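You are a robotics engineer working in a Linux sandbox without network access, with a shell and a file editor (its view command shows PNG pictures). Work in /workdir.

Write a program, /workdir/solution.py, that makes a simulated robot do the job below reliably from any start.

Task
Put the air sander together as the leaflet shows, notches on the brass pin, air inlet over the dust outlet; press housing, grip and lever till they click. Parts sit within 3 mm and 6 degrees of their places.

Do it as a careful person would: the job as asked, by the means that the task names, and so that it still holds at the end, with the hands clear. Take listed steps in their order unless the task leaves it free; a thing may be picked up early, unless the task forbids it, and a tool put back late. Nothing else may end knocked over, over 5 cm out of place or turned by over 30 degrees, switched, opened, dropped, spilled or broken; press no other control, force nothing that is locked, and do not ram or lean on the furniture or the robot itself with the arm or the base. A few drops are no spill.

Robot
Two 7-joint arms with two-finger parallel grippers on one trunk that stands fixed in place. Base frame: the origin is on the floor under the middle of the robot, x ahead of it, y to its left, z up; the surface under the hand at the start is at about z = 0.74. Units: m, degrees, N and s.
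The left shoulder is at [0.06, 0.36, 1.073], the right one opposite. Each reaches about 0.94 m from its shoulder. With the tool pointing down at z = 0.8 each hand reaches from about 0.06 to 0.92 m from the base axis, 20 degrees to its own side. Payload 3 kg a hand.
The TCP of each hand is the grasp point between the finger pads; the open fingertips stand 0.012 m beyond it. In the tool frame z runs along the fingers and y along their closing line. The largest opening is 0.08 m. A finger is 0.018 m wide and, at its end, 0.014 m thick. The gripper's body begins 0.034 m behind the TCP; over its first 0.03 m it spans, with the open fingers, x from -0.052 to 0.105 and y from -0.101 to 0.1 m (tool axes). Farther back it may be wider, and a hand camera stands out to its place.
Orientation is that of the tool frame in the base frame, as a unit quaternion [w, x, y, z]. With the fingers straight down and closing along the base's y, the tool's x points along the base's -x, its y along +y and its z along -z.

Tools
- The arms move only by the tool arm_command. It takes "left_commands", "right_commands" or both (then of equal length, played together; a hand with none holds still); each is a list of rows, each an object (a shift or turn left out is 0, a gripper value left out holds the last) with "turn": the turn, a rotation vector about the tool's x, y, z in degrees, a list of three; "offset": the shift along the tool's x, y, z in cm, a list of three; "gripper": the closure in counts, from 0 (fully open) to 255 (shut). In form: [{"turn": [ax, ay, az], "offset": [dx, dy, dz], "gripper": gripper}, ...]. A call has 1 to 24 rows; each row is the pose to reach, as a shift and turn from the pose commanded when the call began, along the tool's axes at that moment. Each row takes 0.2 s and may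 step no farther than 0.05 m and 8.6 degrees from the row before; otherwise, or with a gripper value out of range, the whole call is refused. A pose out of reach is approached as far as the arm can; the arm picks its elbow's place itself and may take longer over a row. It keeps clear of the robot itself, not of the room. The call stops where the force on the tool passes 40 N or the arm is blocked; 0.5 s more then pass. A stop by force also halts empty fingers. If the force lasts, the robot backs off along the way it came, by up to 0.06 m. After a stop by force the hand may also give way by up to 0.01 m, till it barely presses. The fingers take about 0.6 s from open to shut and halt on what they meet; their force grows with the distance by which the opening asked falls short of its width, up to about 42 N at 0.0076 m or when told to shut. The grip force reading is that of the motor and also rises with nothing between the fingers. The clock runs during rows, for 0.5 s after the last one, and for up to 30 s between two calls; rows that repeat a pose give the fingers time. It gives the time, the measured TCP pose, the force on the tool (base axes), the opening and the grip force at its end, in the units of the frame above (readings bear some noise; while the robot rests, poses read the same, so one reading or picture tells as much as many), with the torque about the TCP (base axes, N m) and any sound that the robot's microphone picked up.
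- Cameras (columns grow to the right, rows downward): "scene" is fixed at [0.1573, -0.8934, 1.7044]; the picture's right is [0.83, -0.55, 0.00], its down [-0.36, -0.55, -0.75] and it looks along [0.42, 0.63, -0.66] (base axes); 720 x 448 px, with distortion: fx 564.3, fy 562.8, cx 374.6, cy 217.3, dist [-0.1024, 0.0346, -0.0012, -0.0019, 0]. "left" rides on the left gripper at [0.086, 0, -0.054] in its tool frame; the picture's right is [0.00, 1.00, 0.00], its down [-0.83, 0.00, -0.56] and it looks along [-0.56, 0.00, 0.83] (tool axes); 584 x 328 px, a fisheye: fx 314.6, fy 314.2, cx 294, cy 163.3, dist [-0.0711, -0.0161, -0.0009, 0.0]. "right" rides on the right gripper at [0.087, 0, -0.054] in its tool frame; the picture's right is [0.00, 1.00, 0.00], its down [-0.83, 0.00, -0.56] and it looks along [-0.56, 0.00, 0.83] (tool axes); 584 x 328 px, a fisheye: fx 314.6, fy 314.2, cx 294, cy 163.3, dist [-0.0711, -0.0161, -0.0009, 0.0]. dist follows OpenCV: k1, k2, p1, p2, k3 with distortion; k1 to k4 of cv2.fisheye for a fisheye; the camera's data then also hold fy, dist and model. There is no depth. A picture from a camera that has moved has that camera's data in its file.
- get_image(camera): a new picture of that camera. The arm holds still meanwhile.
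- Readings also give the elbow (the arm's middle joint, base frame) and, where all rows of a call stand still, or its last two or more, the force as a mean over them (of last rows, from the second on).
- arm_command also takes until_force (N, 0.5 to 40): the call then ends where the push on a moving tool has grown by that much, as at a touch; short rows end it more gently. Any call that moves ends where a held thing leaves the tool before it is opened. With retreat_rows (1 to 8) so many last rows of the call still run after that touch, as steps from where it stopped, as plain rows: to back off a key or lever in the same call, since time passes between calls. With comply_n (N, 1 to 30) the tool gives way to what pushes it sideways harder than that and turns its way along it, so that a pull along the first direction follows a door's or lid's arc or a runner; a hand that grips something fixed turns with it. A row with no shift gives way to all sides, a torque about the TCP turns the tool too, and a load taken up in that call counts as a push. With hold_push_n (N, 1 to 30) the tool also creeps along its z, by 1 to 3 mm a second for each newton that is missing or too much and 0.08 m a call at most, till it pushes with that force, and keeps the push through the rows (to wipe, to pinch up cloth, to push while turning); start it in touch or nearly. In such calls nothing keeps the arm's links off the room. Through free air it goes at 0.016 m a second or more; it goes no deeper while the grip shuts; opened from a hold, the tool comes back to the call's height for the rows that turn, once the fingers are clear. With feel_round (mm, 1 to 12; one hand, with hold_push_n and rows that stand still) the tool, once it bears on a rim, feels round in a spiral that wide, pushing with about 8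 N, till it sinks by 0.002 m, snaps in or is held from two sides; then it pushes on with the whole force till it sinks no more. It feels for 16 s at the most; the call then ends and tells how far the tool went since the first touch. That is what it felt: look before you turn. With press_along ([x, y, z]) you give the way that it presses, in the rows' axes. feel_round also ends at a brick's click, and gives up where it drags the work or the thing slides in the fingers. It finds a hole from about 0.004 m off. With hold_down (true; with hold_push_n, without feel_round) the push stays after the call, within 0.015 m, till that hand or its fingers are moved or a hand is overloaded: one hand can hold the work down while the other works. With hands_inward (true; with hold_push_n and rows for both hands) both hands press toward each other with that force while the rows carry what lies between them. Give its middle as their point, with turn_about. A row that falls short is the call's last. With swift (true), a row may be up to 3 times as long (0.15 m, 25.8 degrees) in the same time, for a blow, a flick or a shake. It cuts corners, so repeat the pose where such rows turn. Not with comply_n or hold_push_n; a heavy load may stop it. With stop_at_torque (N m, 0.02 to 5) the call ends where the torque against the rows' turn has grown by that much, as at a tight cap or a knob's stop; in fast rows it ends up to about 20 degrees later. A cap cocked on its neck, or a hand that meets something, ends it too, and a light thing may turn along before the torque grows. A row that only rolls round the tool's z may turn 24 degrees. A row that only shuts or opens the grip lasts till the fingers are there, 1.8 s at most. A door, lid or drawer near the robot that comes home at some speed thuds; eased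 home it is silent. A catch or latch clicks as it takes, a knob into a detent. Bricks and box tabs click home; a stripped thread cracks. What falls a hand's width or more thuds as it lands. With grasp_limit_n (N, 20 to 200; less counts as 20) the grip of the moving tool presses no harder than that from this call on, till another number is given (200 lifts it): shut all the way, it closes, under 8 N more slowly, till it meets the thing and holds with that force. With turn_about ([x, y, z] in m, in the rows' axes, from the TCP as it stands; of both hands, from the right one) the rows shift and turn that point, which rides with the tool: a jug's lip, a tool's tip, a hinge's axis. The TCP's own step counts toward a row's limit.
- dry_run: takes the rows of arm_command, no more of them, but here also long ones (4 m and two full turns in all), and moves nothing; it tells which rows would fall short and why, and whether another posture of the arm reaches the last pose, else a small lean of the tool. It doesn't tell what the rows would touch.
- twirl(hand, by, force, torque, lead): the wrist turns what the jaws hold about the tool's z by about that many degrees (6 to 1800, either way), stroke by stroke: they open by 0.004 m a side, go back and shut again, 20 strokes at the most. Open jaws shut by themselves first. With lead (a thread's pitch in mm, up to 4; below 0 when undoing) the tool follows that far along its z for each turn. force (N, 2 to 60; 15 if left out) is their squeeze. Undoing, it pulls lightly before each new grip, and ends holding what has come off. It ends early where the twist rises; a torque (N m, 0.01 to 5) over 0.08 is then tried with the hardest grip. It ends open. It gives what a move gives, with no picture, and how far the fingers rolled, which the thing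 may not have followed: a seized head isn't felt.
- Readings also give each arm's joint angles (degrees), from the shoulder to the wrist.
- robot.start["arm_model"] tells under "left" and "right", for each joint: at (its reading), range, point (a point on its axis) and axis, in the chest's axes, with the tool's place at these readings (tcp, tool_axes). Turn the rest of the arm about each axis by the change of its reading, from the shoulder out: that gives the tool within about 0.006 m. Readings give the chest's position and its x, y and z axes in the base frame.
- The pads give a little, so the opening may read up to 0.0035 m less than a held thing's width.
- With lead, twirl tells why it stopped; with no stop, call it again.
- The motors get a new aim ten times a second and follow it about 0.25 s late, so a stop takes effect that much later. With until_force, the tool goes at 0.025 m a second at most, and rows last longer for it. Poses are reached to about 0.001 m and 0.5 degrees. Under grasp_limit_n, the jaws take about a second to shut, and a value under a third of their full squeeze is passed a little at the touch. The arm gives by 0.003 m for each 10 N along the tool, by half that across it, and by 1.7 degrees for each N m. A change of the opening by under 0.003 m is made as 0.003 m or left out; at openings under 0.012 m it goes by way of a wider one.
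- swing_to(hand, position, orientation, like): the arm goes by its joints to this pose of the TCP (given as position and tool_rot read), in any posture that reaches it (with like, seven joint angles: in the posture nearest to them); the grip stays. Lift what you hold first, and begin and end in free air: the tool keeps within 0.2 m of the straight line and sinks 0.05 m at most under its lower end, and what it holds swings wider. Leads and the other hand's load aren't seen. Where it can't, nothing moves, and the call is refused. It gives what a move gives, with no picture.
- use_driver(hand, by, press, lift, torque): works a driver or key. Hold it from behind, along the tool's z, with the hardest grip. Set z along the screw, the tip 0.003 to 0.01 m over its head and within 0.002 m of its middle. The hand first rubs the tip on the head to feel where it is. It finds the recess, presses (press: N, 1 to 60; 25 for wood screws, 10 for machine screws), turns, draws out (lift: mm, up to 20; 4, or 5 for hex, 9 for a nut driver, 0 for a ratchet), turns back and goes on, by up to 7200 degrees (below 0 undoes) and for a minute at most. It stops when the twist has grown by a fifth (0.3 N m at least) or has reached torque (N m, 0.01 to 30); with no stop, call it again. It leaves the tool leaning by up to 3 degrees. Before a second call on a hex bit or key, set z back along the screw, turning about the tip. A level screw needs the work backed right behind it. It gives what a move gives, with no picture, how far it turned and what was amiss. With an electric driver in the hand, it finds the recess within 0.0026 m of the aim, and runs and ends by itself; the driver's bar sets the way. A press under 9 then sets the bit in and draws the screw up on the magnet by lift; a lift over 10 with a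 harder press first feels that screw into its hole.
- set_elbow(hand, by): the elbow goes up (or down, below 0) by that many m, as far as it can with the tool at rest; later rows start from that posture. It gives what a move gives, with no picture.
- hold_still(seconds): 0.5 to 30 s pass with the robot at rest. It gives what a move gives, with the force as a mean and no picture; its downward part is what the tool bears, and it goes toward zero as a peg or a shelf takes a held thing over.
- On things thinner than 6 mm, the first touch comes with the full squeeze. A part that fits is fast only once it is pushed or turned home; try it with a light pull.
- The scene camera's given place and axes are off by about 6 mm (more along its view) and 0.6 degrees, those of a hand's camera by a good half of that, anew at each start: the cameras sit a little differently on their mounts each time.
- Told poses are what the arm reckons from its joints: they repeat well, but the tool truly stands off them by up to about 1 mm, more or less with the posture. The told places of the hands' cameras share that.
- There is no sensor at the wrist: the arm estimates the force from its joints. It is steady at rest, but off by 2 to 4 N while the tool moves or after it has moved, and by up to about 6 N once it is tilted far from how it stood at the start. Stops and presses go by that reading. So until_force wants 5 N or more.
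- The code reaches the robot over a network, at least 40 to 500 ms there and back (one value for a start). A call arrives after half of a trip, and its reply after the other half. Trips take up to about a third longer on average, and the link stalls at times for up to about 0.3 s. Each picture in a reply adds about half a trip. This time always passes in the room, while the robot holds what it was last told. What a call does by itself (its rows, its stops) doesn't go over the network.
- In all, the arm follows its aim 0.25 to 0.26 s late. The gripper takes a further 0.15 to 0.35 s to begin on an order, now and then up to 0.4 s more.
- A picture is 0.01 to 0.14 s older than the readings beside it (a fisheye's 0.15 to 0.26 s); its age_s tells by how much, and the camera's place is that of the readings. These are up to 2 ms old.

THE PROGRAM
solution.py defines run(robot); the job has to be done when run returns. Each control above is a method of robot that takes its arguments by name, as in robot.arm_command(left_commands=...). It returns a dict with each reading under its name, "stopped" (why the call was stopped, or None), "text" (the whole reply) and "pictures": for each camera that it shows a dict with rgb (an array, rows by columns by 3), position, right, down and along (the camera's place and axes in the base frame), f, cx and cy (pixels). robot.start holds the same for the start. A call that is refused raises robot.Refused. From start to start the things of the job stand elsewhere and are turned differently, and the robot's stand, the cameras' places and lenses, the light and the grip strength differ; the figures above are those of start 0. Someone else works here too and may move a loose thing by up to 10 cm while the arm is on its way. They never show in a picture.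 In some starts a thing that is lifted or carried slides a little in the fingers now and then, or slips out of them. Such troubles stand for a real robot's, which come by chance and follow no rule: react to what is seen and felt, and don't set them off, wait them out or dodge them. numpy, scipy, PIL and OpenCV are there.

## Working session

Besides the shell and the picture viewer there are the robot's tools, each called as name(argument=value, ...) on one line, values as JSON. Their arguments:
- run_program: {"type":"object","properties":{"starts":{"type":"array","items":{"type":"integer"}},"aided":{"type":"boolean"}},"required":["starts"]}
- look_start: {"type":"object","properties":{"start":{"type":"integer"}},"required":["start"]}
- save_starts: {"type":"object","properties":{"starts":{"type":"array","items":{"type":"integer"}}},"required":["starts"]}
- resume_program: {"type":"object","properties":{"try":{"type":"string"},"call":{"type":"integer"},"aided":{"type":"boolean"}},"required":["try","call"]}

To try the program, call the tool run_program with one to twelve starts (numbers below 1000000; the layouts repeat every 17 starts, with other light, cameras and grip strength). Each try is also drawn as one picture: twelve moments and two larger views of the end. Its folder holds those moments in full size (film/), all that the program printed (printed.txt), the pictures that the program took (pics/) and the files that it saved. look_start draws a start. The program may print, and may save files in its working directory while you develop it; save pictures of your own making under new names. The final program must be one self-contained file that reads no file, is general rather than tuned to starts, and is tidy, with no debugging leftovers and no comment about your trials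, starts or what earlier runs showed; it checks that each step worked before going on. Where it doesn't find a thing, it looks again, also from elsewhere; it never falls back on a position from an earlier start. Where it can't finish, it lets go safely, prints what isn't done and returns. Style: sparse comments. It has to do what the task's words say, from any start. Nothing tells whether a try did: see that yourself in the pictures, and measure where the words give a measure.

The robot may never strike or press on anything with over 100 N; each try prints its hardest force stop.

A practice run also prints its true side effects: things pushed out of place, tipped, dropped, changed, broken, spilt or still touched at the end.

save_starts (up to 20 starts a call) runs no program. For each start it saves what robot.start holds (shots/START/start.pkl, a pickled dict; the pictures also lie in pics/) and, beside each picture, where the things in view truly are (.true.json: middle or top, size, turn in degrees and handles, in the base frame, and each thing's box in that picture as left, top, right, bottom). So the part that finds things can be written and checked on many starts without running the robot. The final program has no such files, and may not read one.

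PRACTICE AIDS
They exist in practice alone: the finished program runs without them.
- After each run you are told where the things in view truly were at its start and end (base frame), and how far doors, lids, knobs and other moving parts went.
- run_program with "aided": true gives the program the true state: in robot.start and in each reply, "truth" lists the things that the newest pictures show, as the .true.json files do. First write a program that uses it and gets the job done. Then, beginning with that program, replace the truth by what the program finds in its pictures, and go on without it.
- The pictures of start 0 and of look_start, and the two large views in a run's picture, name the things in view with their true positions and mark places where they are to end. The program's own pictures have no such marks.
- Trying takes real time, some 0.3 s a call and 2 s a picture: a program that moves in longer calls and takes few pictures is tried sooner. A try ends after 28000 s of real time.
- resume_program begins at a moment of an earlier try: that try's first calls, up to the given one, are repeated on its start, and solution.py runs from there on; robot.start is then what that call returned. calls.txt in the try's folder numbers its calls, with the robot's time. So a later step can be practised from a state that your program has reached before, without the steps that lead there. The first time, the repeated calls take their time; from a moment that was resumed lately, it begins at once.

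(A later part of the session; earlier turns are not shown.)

View /workdir/dev/a.png

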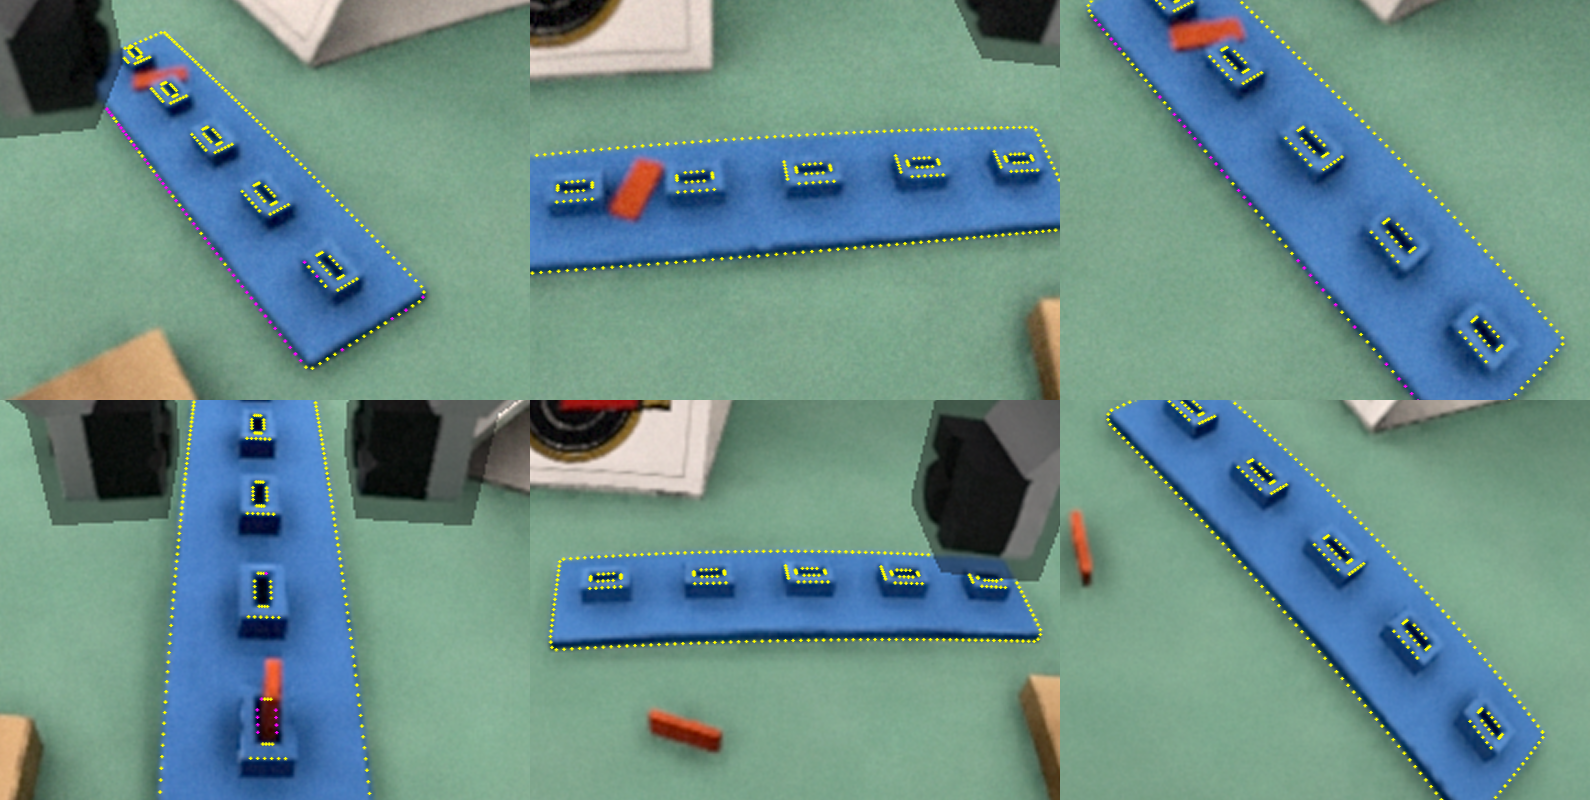

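```bash
cd /workdir/dev; wc -l m*.py; cat m1_geom.py m2_view.py m3_parts.py
```

```text
  115 m1_geom.py
  265 m2_view.py
  157 m3_parts.py
  255 m4_find.py
  174 m5_arm.py
  133 m6_plan.py
  627 m7_job.py
   11 m8_run.py
   13 mont.py
   14 moves.py
 1764 total
"""Assembles the air sander in the leaflet's order, guided by the two hand cameras."""
import itertools
import math
import re
from collections import namedtuple
from functools import partial

import cv2
import numpy as np
from scipy import ndimage
from scipy.spatial.transform import Rotation

MM = 0.001
HANDS = ('left', 'right')
UP = np.array([0.0, 0.0, 1.0])


class Trouble(Exception):
    """A step did not work as planned."""


class Missing(Trouble):
    """A part is nowhere to be seen."""


class Dropped(Trouble):
    def __init__(self, kind, place):
        super().__init__(f'the {kind} has slipped out of the fingers')
        self.kind = kind
        self.place = place


# ---------------------------------------------------------------- poses (4 x 4 matrices)

def wrap(angle, period=360.0):
    return (angle + period / 2) % period - period / 2


def frame(rotation, position=(0, 0, 0)):
    pose = np.eye(4)
    pose[:3, :3] = rotation
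    pose[:3, 3] = position
    return pose


def shift(x=0.0, y=0.0, z=0.0):
    return frame(np.eye(3), (x, y, z))


def turn(yaw=0.0, pitch=0.0, roll=0.0):
    return frame(Rotation.from_euler('ZYX', [yaw, pitch, roll], degrees=True).as_matrix())


def nudge(six):
    return frame(Rotation.from_rotvec(six[3:6]).as_matrix(), six[:3])


def inverse(pose):
    return frame(pose[:3, :3].T, -pose[:3, :3].T @ pose[:3, 3])


def carry(pose, points):
    return np.asarray(points) @ pose[:3, :3].T + pose[:3, 3]


def place_of(pose):
    return pose[:3, 3].copy()


def heading(pose):
    return math.degrees(math.atan2(pose[1, 0] - pose[0, 1], pose[0, 0] + pose[1, 1]))


def lean(pose):
    return math.degrees(math.acos(np.clip(pose[2, 2], -1, 1)))


def angle_between(a, b):
    return math.degrees(Rotation.from_matrix(a[:3, :3].T @ b[:3, :3]).magnitude())


def apart(a, b):
    return float(np.linalg.norm(a[:2, 3] - b[:2, 3]))


def unit(vectors):
    return vectors / (np.linalg.norm(vectors, axis=-1, keepdims=True) + 1e-12)


# A hand's frame is its tool frame flipped by DOWN: z points up the fingers, x away from the camera.
DOWN = frame(np.diag([-1.0, 1.0, -1.0]))


def ring(radius, z, count=48, x=0.0):
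    """A level circle given in mm, as points in m."""
    a = np.arange(count) * 2 * np.pi / count
    return np.stack([x + radius * np.cos(a), radius * np.sin(a), np.full(count, z)], 1) * MM


def lathe(*profile):
    return np.vstack([ring(radius, z) for radius, z in profile])


def block(xs, ys, zs):
    return np.array([[x, y, z] for x in xs for y in ys for z in zs]) * MM


def pipe(radius, start, end, count=24):
    start, end = np.array(start, float), np.array(end, float)
    axis = unit(end - start)
    u = unit(np.cross([0, 1, 0], axis))
    a = np.arange(count)[:, None] * 2 * np.pi / count
    rim = radius * (np.cos(a) * u + np.sin(a) * np.cross(axis, u))
    return np.vstack([start + rim, end + rim]) * MM


# ---------------------------------------------------------------- pictures

MOUNT = DOWN @ shift(0.0865, 0, -0.054) @ turn(90, 0, -34.2)
MAT = np.array([98.0, 142.0, 114.0])


def finger_solids(opening):
    """Convex pieces of both fingers in the hand's frame."""
    solids = []
    for side in (-1, 1):
        inner = opening / 2 / MM
        tip = block((-9, 9), side * (inner + np.array([0, 16])), (8, -12))
        root = block((-11, 11), side * (inner + np.array([14, 36])), (34,))
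        solids += [tip, np.vstack([tip[0::2], root])]
    return solids


class View:
    """A hand camera's picture, colour-balanced on the bench mat."""

    def __init__(self, picture, tcp, opening, mounting):
        self.lens = picture
        self.mounting = mounting
        self.opening = opening
        axes = np.stack([picture['right'], picture['down'], picture['along']], 1)
        self.hand = frame(Rotation.from_matrix(axes).as_matrix() @ MOUNT[:3, :3].T, tcp)
        image = np.asarray(picture['rgb'], np.float32)
        r, g, b = cv2.blur(image, (5, 5))[::4, ::4].reshape(-1, 3).T
        mat = (g > 1.2 * r) & (g < 2.1 * r) & (g > 1.02 * b) & (g > 45)
        if mat.sum() > 200:
            image = image * (MAT / [np.median(c[mat]) for c in (r, g, b)]).astype(np.float32)
        self.image = image
        self.clear = self.unhidden([carry(self.hand, s) for s in finger_solids(opening)])

    @property
    def camera(self):
        return self.hand @ MOUNT @ nudge(self.mounting)

    def pixels(self, rays):
        lens = self.lens
        radius = np.hypot(rays[..., 0], rays[..., 1]) + 1e-12
        angle = np.minimum(np.arctan2(radius, rays[..., 2]), 1.35)
        bent = angle * np.polyval([*lens['dist'][3::-1], 1.0], angle ** 2) / radius
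        return np.stack([lens['f'] * bent * rays[..., 0] + lens['cx'],
                         lens['fy'] * bent * rays[..., 1] + lens['cy']], -1)

    def project(self, points):
        return self.pixels(carry(inverse(self.camera), points))

    def unhidden(self, solids, within=None):
        """Mask of the pixels that none of these convex solids covers."""
        height, width = self.image.shape[:2]
        if within is None:
            rows, columns = np.mgrid[:height, :width]
            lit = np.hypot(columns - self.lens['cx'], rows - self.lens['cy']) < 0.92 * self.lens['f']
            within = np.pad(lit[3:-3, 3:-3], 3)
        covered = np.zeros((height, width), np.uint8)
        for solid in solids:
            hull = cv2.convexHull(np.round(self.project(solid)).astype(np.int32))
            cv2.fillConvexPoly(covered, hull, 1)
        return within & (cv2.dilate(covered, np.ones((5, 5), np.uint8)) == 0)


def sample(image, pixels, how=cv2.INTER_LINEAR):
    grid = pixels.reshape(-1, pixels.shape[-2], 2).astype(np.float32)
    values = cv2.remap(image, grid[..., 0], grid[..., 1], how)
    return values.reshape(pixels.shape[:-1] + image.shape[2:])


def in_mask(mask, pixels):
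    return sample(mask.astype(np.uint8), pixels, cv2.INTER_NEAREST) > 0


# ---------------------------------------------------------------- model edges
# An edge sample is a row: point, tangent, outward direction, and a cue. The cue weighs
# red, green and blue so that it drops from the inside of the edge to the outside;
# its last entry is 1 where only the hue counts.

GREY = (1.0, -2.0, 1.0, 1)
RED = (0.5, -0.3, -0.2, 1)
YELLOW = (0.5, 0.0, -0.5, 1)
TEAL = (-0.7, -0.2, 0.9, 1)
BRIGHT = (0.3, 0.4, 0.3, 0)
DARK = (-0.3, -0.4, -0.3, 0)
CREAM = (0.6, 0.2, 0.0, 0)
NOT_YELLOW = (-0.6, -0.4, 0.0, 0)
STEEL = (1.2, -0.9, 0.8, 0)
PALE = (0.0, 0.5, 0.4, 0)


def cue_value(colours, cues):
    level = 100 / (colours.mean(-1) + 25)
    return (colours * cues[..., :3]).sum(-1) * np.where(cues[..., 3] > 0, level, 1)


def edge_rows(points, tangents, outward, cue):
    return np.hstack([points, *(np.broadcast_to(a, (len(points), np.shape(a)[-1])) for a in (tangents, outward, cue))])


def circle_edge(radius, z, cue, x=0.0, inward=False, count=72):
    outward = ring(1 / MM, 0, count)
    return edge_rows(ring(radius, z, count, x), np.cross(UP, outward), -outward if inward else outward, cue)


def line_edge(start, end, outward, cue, count):
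    start, end = np.array(start) * MM, np.array(end) * MM
    points = start + (np.arange(count)[:, None] + 0.5) / count * (end - start)
    return edge_rows(points, unit(end - start), np.array(outward, float), cue)


def moved(pose, edges):
    rotation = pose[:3, :3].T
    return np.hstack([carry(pose, edges[:, :3]), edges[:, 3:6] @ rotation, edges[:, 6:9] @ rotation, edges[:, 9:]])


def placed(shape, pose):
    """A shape that lies in this pose within the frame."""
    return lambda eye: moved(pose, shape(carry(inverse(pose), eye)))


def outline(solids, eye, cue, spacing=1.5):
    """The silhouette of a union of convex solids, seen from the eye."""
    ahead = unit(np.vstack(solids).mean(0) - eye)
    across = unit(np.cross(ahead, [0.3, 0.5, 0.1]))
    axes = np.stack([across, np.cross(ahead, across)], 1)

    def flat(points):
        return (points - eye) @ axes / ((points - eye) @ ahead)[:, None]

    hulls = []
    for solid in solids:
        corners = solid[cv2.convexHull((flat(solid) * 1000).astype(np.float32), returnPoints=False)[:, 0]]
        side = unit(np.roll(flat(corners), -1, 0) - flat(corners))
        hulls.append((corners, flat(corners), np.stack([side[:, 1], -side[:, 0]], 1)))
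    rows = []
    for index, (corners, _, normals) in enumerate(hulls):
        sides = np.roll(corners, -1, 0) - corners
        counts = np.maximum(1, np.round(np.linalg.norm(sides, axis=1) / (spacing * MM))).astype(int)
        which = np.repeat(np.arange(len(corners)), counts)
        along = np.concatenate([(np.arange(n) + 0.5) / n for n in counts])
        points = corners[which] + along[:, None] * sides[which]
        keep = np.ones(len(points), bool)
        for other, (_, flat_corners, other_normals) in enumerate(hulls):
            if other != index:
                beyond = flat(points) + 0.008 * normals[which]
                keep &= ((beyond[:, None] - flat_corners) * other_normals).sum(2).max(1) > 0
        rows.append(edge_rows(points, unit(sides[which]), normals[which] @ axes.T, cue)[keep])
    return np.vstack(rows)


# ---------------------------------------------------------------- fitting a model to pictures

def lay_over(view, shape, pose, clear):
    """The model's visible edge samples with their pixels and pixel normals."""
    to_camera = inverse(view.camera) @ pose
    edges = shape(place_of(inverse(to_camera)))
    seen = moved(to_camera, edges)
    pixels = view.pixels(seen[:, :3])
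    tangents = unit(view.pixels(seen[:, :3] + 1e-4 * seen[:, 3:6]) - pixels)
    normals = np.stack([tangents[:, 1], -tangents[:, 0]], 1)
    normals *= np.sign(((view.pixels(seen[:, :3] + 1e-4 * seen[:, 6:9]) - pixels) * normals).sum(1))[:, None]
    keep = in_mask(clear, pixels) if len(pixels) else np.zeros(0, bool)
    return edges[keep], pixels[keep], normals[keep]


def trace(view, edges, pixels, normals, reach):
    """Finds each sample's edge along its normal; gives the found pixels and their weights."""
    steps = np.arange(-reach - 4, reach + 4.1, 0.5)
    line = pixels[:, None] + steps[:, None] * normals[:, None]
    tangents = normals[:, None, ::-1] * [1, -1]
    colours = sum(sample(view.image, line + k * tangents, cv2.INTER_CUBIC) for k in (-1.2, 0, 1.2)) / 3
    colours = np.maximum(colours, 0)

    def drop(values):
        return -2 * ndimage.gaussian_filter1d(values, 1.7, axis=1, order=1)

    rows = np.arange(len(pixels))
    cued = drop(cue_value(colours, edges[:, None, 9:]))
    best = 8 + (cued * (1 - 0.4 * (steps / reach) ** 2))[:, 8:-8].argmax(1)
    weights = np.clip((cued[rows, best] - 1.5) / 6, 0, 1)
    # The edge itself lies where the two sides' colours mix fastest.
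    smooth = ndimage.uniform_filter1d(colours, 3, axis=1)
    mixing = drop((colours * unit(smooth[rows, best - 5] - smooth[rows, best + 5])[:, None]).sum(2))
    for _ in range(3):
        here = mixing[rows, best]
        best = best + (mixing[rows, best + 1] > here) - (mixing[rows, best - 1] > here)
    before, peak, after = (mixing[rows, best + k] for k in (-1, 0, 1))
    offset = steps[best] + 0.25 * np.clip((before - after) / np.minimum(before - 2 * peak + after, -1e-6), -2, 2)
    return pixels + offset[:, None] * normals, weights


def solve(misses, start, sigma, weights, scale, rounds=4):
    """Robust Gauss-Newton on pixel misses, with a Gaussian pull of each parameter toward zero."""
    x = np.array(start, float)
    free = np.flatnonzero(sigma)
    pull = 1.0 / np.asarray(sigma, float)[free] ** 2
    for _ in range(rounds):
        miss = misses(x)
        slopes = np.stack([(misses(x + 1e-5 * np.eye(len(x))[k]) - miss) / 1e-5 for k in free], 1)
        weight = 0.25 * weights / (1 + (miss / scale) ** 2)
        normal = slopes.T @ (slopes * weight[:, None]) + np.diag(pull)
        x[free] -= np.linalg.solve(normal, slopes.T @ (weight * miss) + pull * x[free])
    return x


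def fit(shape, pose, views, sigma, reaches=(8, 5, 3, 2, 2), hidden=(), held=False):
    """Refines a pose (in the hand's frame if held); gives it and the share of its edges that are seen.

    sigma: how far it may be off along (mm) and about (degrees) its own axes; 0 fixes a value.
    """
    sigma = np.concatenate([np.array(sigma[:3]) * MM, np.radians(sigma[3:])])
    masks = [view.unhidden(hidden, view.clear) if len(hidden) else view.clear for view in views]
    anchors = [view.hand if held else np.eye(4) for view in views]
    x = np.zeros(6)
    for reach in reaches:
        marks = []
        for view, mask, anchor in zip(views, masks, anchors):
            edges, pixels, normals = lay_over(view, shape, anchor @ pose @ nudge(x), mask)
            if len(edges):
                marks.append((view, inverse(view.camera) @ anchor @ pose, edges[:, :3], normals,
                              *trace(view, edges, pixels, normals, reach)))
        if sum(len(mark[2]) for mark in marks) < 12:
            return pose, 0.0

        def misses(x):
            return np.concatenate([((view.pixels(carry(to_camera @ nudge(x), points)) - found) * normals).sum(1)
                                   for view, to_camera, points, normals, found, _ in marks])

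        weights = np.concatenate([mark[5] for mark in marks])
        x = solve(misses, x, sigma, weights, max(0.5, reach / 4))
    return pose @ nudge(x), float(np.mean((weights > 0.25) & (np.abs(misses(x)) < 1.2)))


def learn_edges(view, shape, held):
    """A held part's edges in the hand's frame, each set to where it shows in this view."""
    pose = view.hand @ held
    edges, pixels, normals = lay_over(view, shape, pose, view.clear)
    found, weights = trace(view, edges, pixels, normals, 2)
    off = ((found - pixels) * normals).sum(1)
    rate = ((view.project(carry(pose, edges[:, :3] + MM * edges[:, 6:9])) - pixels) * normals).sum(1)
    edges[:, :3] += (off / np.maximum(rate, 0.3) * MM)[:, None] * edges[:, 6:9]
    return moved(held, edges[(weights > 0.4) & (np.abs(off) < 2) & (rate > 0.3)])


def contrast(view, shape, pose, shifts=((0, 0, 0),), hidden=()):
    """How well the model's edges show when the pose is shifted by each of these (base axes)."""
    mask = view.unhidden(hidden, view.clear) if len(hidden) else view.clear
    edges, _, normals = lay_over(view, shape, pose, mask)
    if len(edges) < 3:
        return np.zeros(len(shifts))
    pixels = view.project(carry(pose, edges[:, :3]) + np.asarray(shifts, float)[:, None])
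    inside, outside = (cue_value(sample(view.image, pixels + k * normals), edges[:, 9:]) for k in (-1.5, 1.5))
    return np.tanh((inside - outside) / 25).mean(1)


def sweep(view, shape, pose, span, yaws=(0,), step=1.0, hidden=()):
    """The best of all poses within span mm of this one, turned by any of these yaws."""
    steps = np.arange(-span, span + step / 2, step) * MM
    shifts = np.array([[x, y, 0] for x in steps for y in steps])
    turned = [frame((turn(yaw) @ pose)[:3, :3], place_of(pose)) for yaw in yaws]
    scores = np.array([contrast(view, shape, candidate, shifts, hidden) for candidate in turned])
    which, where = np.unravel_index(scores.argmax(), scores.shape)
    return shift(*shifts[where]) @ turned[which]


# ---------------------------------------------------------------- the parts
# Sizes are in mm. A part's frame has its origin on its axis at its underside; x points
# away from the notch, along the dust outlet or air inlet, and to the lever's plug end.

HEIGHTS = {'base': 40, 'plate': 10, 'rotor': 25.5, 'cylinder': 26, 'vane': 25, 'bearing': 9, 'housing': 65,
           'grip': 18, 'lever': 22.2}
PIN_TOP = 85.5
SHAFT_TOP = 97.0
SLOT_YAWS = (0, 72, -72, 144, -144)

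OUTLET = pipe(10.3, (40, 0, 27.6), (85.9, 0, 27.6))
PIN = lathe((1.6, 42), (1.6, PIN_TOP - 3), (0.4, PIN_TOP)) - (22 * MM, 0, 0)
SHAFT = lathe((4.2, 40), (4.2, SHAFT_TOP))
NIPPLE = pipe(6, (60, 0, 39), (86, 0, 39))


def lever_slab(z, inset=0.0):
    ends = ((-62 + inset, 12.9 - inset), (7.8 - inset, 10.2 - inset))
    return np.array([[x, side * half, z] for x, half in ends for side in (-1, 1)]) * MM


SOLIDS = {
    'base': [lathe((62.5, 0), (55, 13), (45, 28), (33, 40)), OUTLET, SHAFT, PIN],
    'plate': [lathe((24, 0), (24, 10))],
    'rotor': [lathe((17, 0), (17, 25.5))],
    'cylinder': [lathe((24, 0), (24, 26))],
    'vane': [block((-4.9, 4.9), (-1.4, 1.4), (0, 25))],
    'bearing': [lathe((12, 0), (12, 9))],
    'housing': [lathe((28.5, 0), (28.5, 53)), lathe((25.7, 50), (25.7, 61), (23.2, 65)),
                block((25, 62.3), (-13.1, 13.1), (28.6, 48)), block((38.2, 60.4), (-12, 12), (45, 68)), NIPPLE],
    'grip': [lathe((29.5, 1), (29.5, 12), (28.5, 14.4), (25, 18))],
    'lever': [np.vstack([lever_slab(13.8), lever_slab(19.3), lever_slab(22.2, 2.7)]),
              block((-7.1, 7.1), (-8, 8), (0, 16))],
}


def near_side(edges, eye, slack=0.2):
    towards = eye - edges[:, :3]
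    return edges[(towards * edges[:, 6:9]).sum(1) > -slack * towards[:, 2]]


def outlet_edges(eye):
    outlet = outline([OUTLET], eye, DARK)
    return outlet[outlet[:, 0] > 68 * MM]


def pointer_edges(eye):
    return np.vstack([outlet_edges(eye), outline([PIN], eye, YELLOW, spacing=3)])


def base_edges(eye):
    skirt = np.vstack([circle_edge(62.5, 1.8, YELLOW, count=120), circle_edge(54.85, 12.3, NOT_YELLOW, count=120)])
    return np.vstack([near_side(skirt[skirt[:, 6] < 0.85], eye), outlet_edges(eye)])


def bare_base_edges(eye):
    return np.vstack([base_edges(eye), circle_edge(23.55, 40, BRIGHT)])


def notch_edges(z):
    return np.vstack([line_edge((-23.3, side * 2.4, z), (-20.2, side * 2.4, z), (0, -side, 0), STEEL, 4)
                      for side in (-1, 1)] + [line_edge((-19.7, -1.6, z), (-19.7, 1.6, z), (-1, 0, 0), STEEL, 3)])


def rim_edges(z):
    rim = circle_edge(23.9, z, GREY)
    return rim[rim[:, 6] > -0.985]


def plate_edges(eye):
    return np.vstack([rim_edges(9.3), notch_edges(10), circle_edge(11.4, 10, DARK, count=24)])


def cylinder_edges(eye):
    return np.vstack([rim_edges(25.5), notch_edges(26), circle_edge(19.6, 25.5, STEEL, x=1.9, inward=True)])


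def slot_edges(z=25.5):
    sides = np.vstack([line_edge((7.8, side * 1.75, z), (16, side * 1.75, z), (0, -side, 0), CREAM, 7)
                       for side in (-1, 1)])
    return np.vstack([moved(turn(yaw), sides) for yaw in SLOT_YAWS])


def rotor_edges(eye):
    rim = circle_edge(17, 25.5, CREAM, count=60)
    return np.vstack([rim[np.abs(wrap(np.arange(60) * 6.0, 72)) > 10], slot_edges()])


def bearing_edges(eye):
    return np.vstack([circle_edge(10.2, 9, RED, count=36), circle_edge(6.75, 9, RED, inward=True, count=24)])


def vane_edges(eye, above=19):
    """The top of a standing vane; its short edges count more, as only they fix it lengthwise."""
    edges = outline([block((-4.7, 4.7), (-1.4, 1.4), (0, 25))], eye, RED, spacing=1.0)
    if abs(eye[0]) > abs(eye[1]):
        end = math.copysign(1, eye[0])
        edges = np.vstack([edges, line_edge((4.7 * end, -1.2, 25), (4.7 * end, 1.2, 25), (end, 0, 0), CREAM, 3)])
    edges = edges[edges[:, 2] > above * MM]
    return np.repeat(edges, 1 + 2 * (np.abs(edges[:, 4]) > 0.9), axis=0)


def vane_tip_edges(eye):
    """The lower end of a vane that hangs edge-on below the fingers."""
    end = math.copysign(4.4, eye[0])
    sides = [line_edge((end, side * 1.4, 1.2), (end, side * 1.4, 9), (0, side, 0), RED, 10) for side in (-1, 1)]
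    return np.vstack([*sides, line_edge((end, -1, 0.5), (end, 1, 0.5), (0, 0, -1), RED, 8)])


def socket_edges():
    corners = [(41.8, -8.4), (56.8, -8.4), (56.8, 8.4), (41.8, 8.4)]
    inward = [(0, 1, 0), (-1, 0, 0), (0, -1, 0), (1, 0, 0)]
    return np.vstack([line_edge((*corners[k], 68), (*corners[k - 3], 68), inward[k], PALE, 10)[1:-1]
                      for k in range(4)])


def housing_edges(eye):
    edges = outline(SOLIDS['housing'], eye, TEAL)
    return np.vstack([edges[edges[:, 0] < 62.5 * MM], socket_edges()])


def grip_edges(eye):
    return outline(SOLIDS['grip'], eye, DARK)


def lever_edges(eye):
    return outline(SOLIDS['lever'], eye, RED)


def held_edges(kind, eye):
    """The edges that show while a part hangs in the fingers."""
    edges = EDGES[kind](eye)
    if kind in ('plate', 'rotor', 'cylinder', 'bearing'):
        sides = outline(SOLIDS[kind], eye, CREAM if kind == 'rotor' else DARK)
        edges = np.vstack([edges, sides[sides[:, 2] < (HEIGHTS[kind] - 2) * MM]])
    return edges


def fitted_edges(kind, lowest, eye):
    """The edges that show once a part is on the sander."""
    if kind == 'vane':
        return outline([block((-4.5, 4.5), (-1.3, 1.3), (24.8, 25))], eye, RED, spacing=0.6)
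    edges = EDGES[kind](eye)
    if lowest:
        edges[edges[:, 12] > 0, 9:] = STEEL
    return edges


def silhouette(kind, eye):
    cue = {'vane': RED, 'housing': TEAL, 'rotor': CREAM}.get(kind, DARK)
    return outline(SOLIDS[kind][:4], eye, cue, spacing=1.0 if kind == 'vane' else 2.0)


EDGES = {'base': base_edges, 'plate': plate_edges, 'rotor': rotor_edges, 'cylinder': cylinder_edges,
         'vane': vane_edges, 'bearing': bearing_edges, 'housing': housing_edges, 'grip': grip_edges,
         'lever': lever_edges}
```

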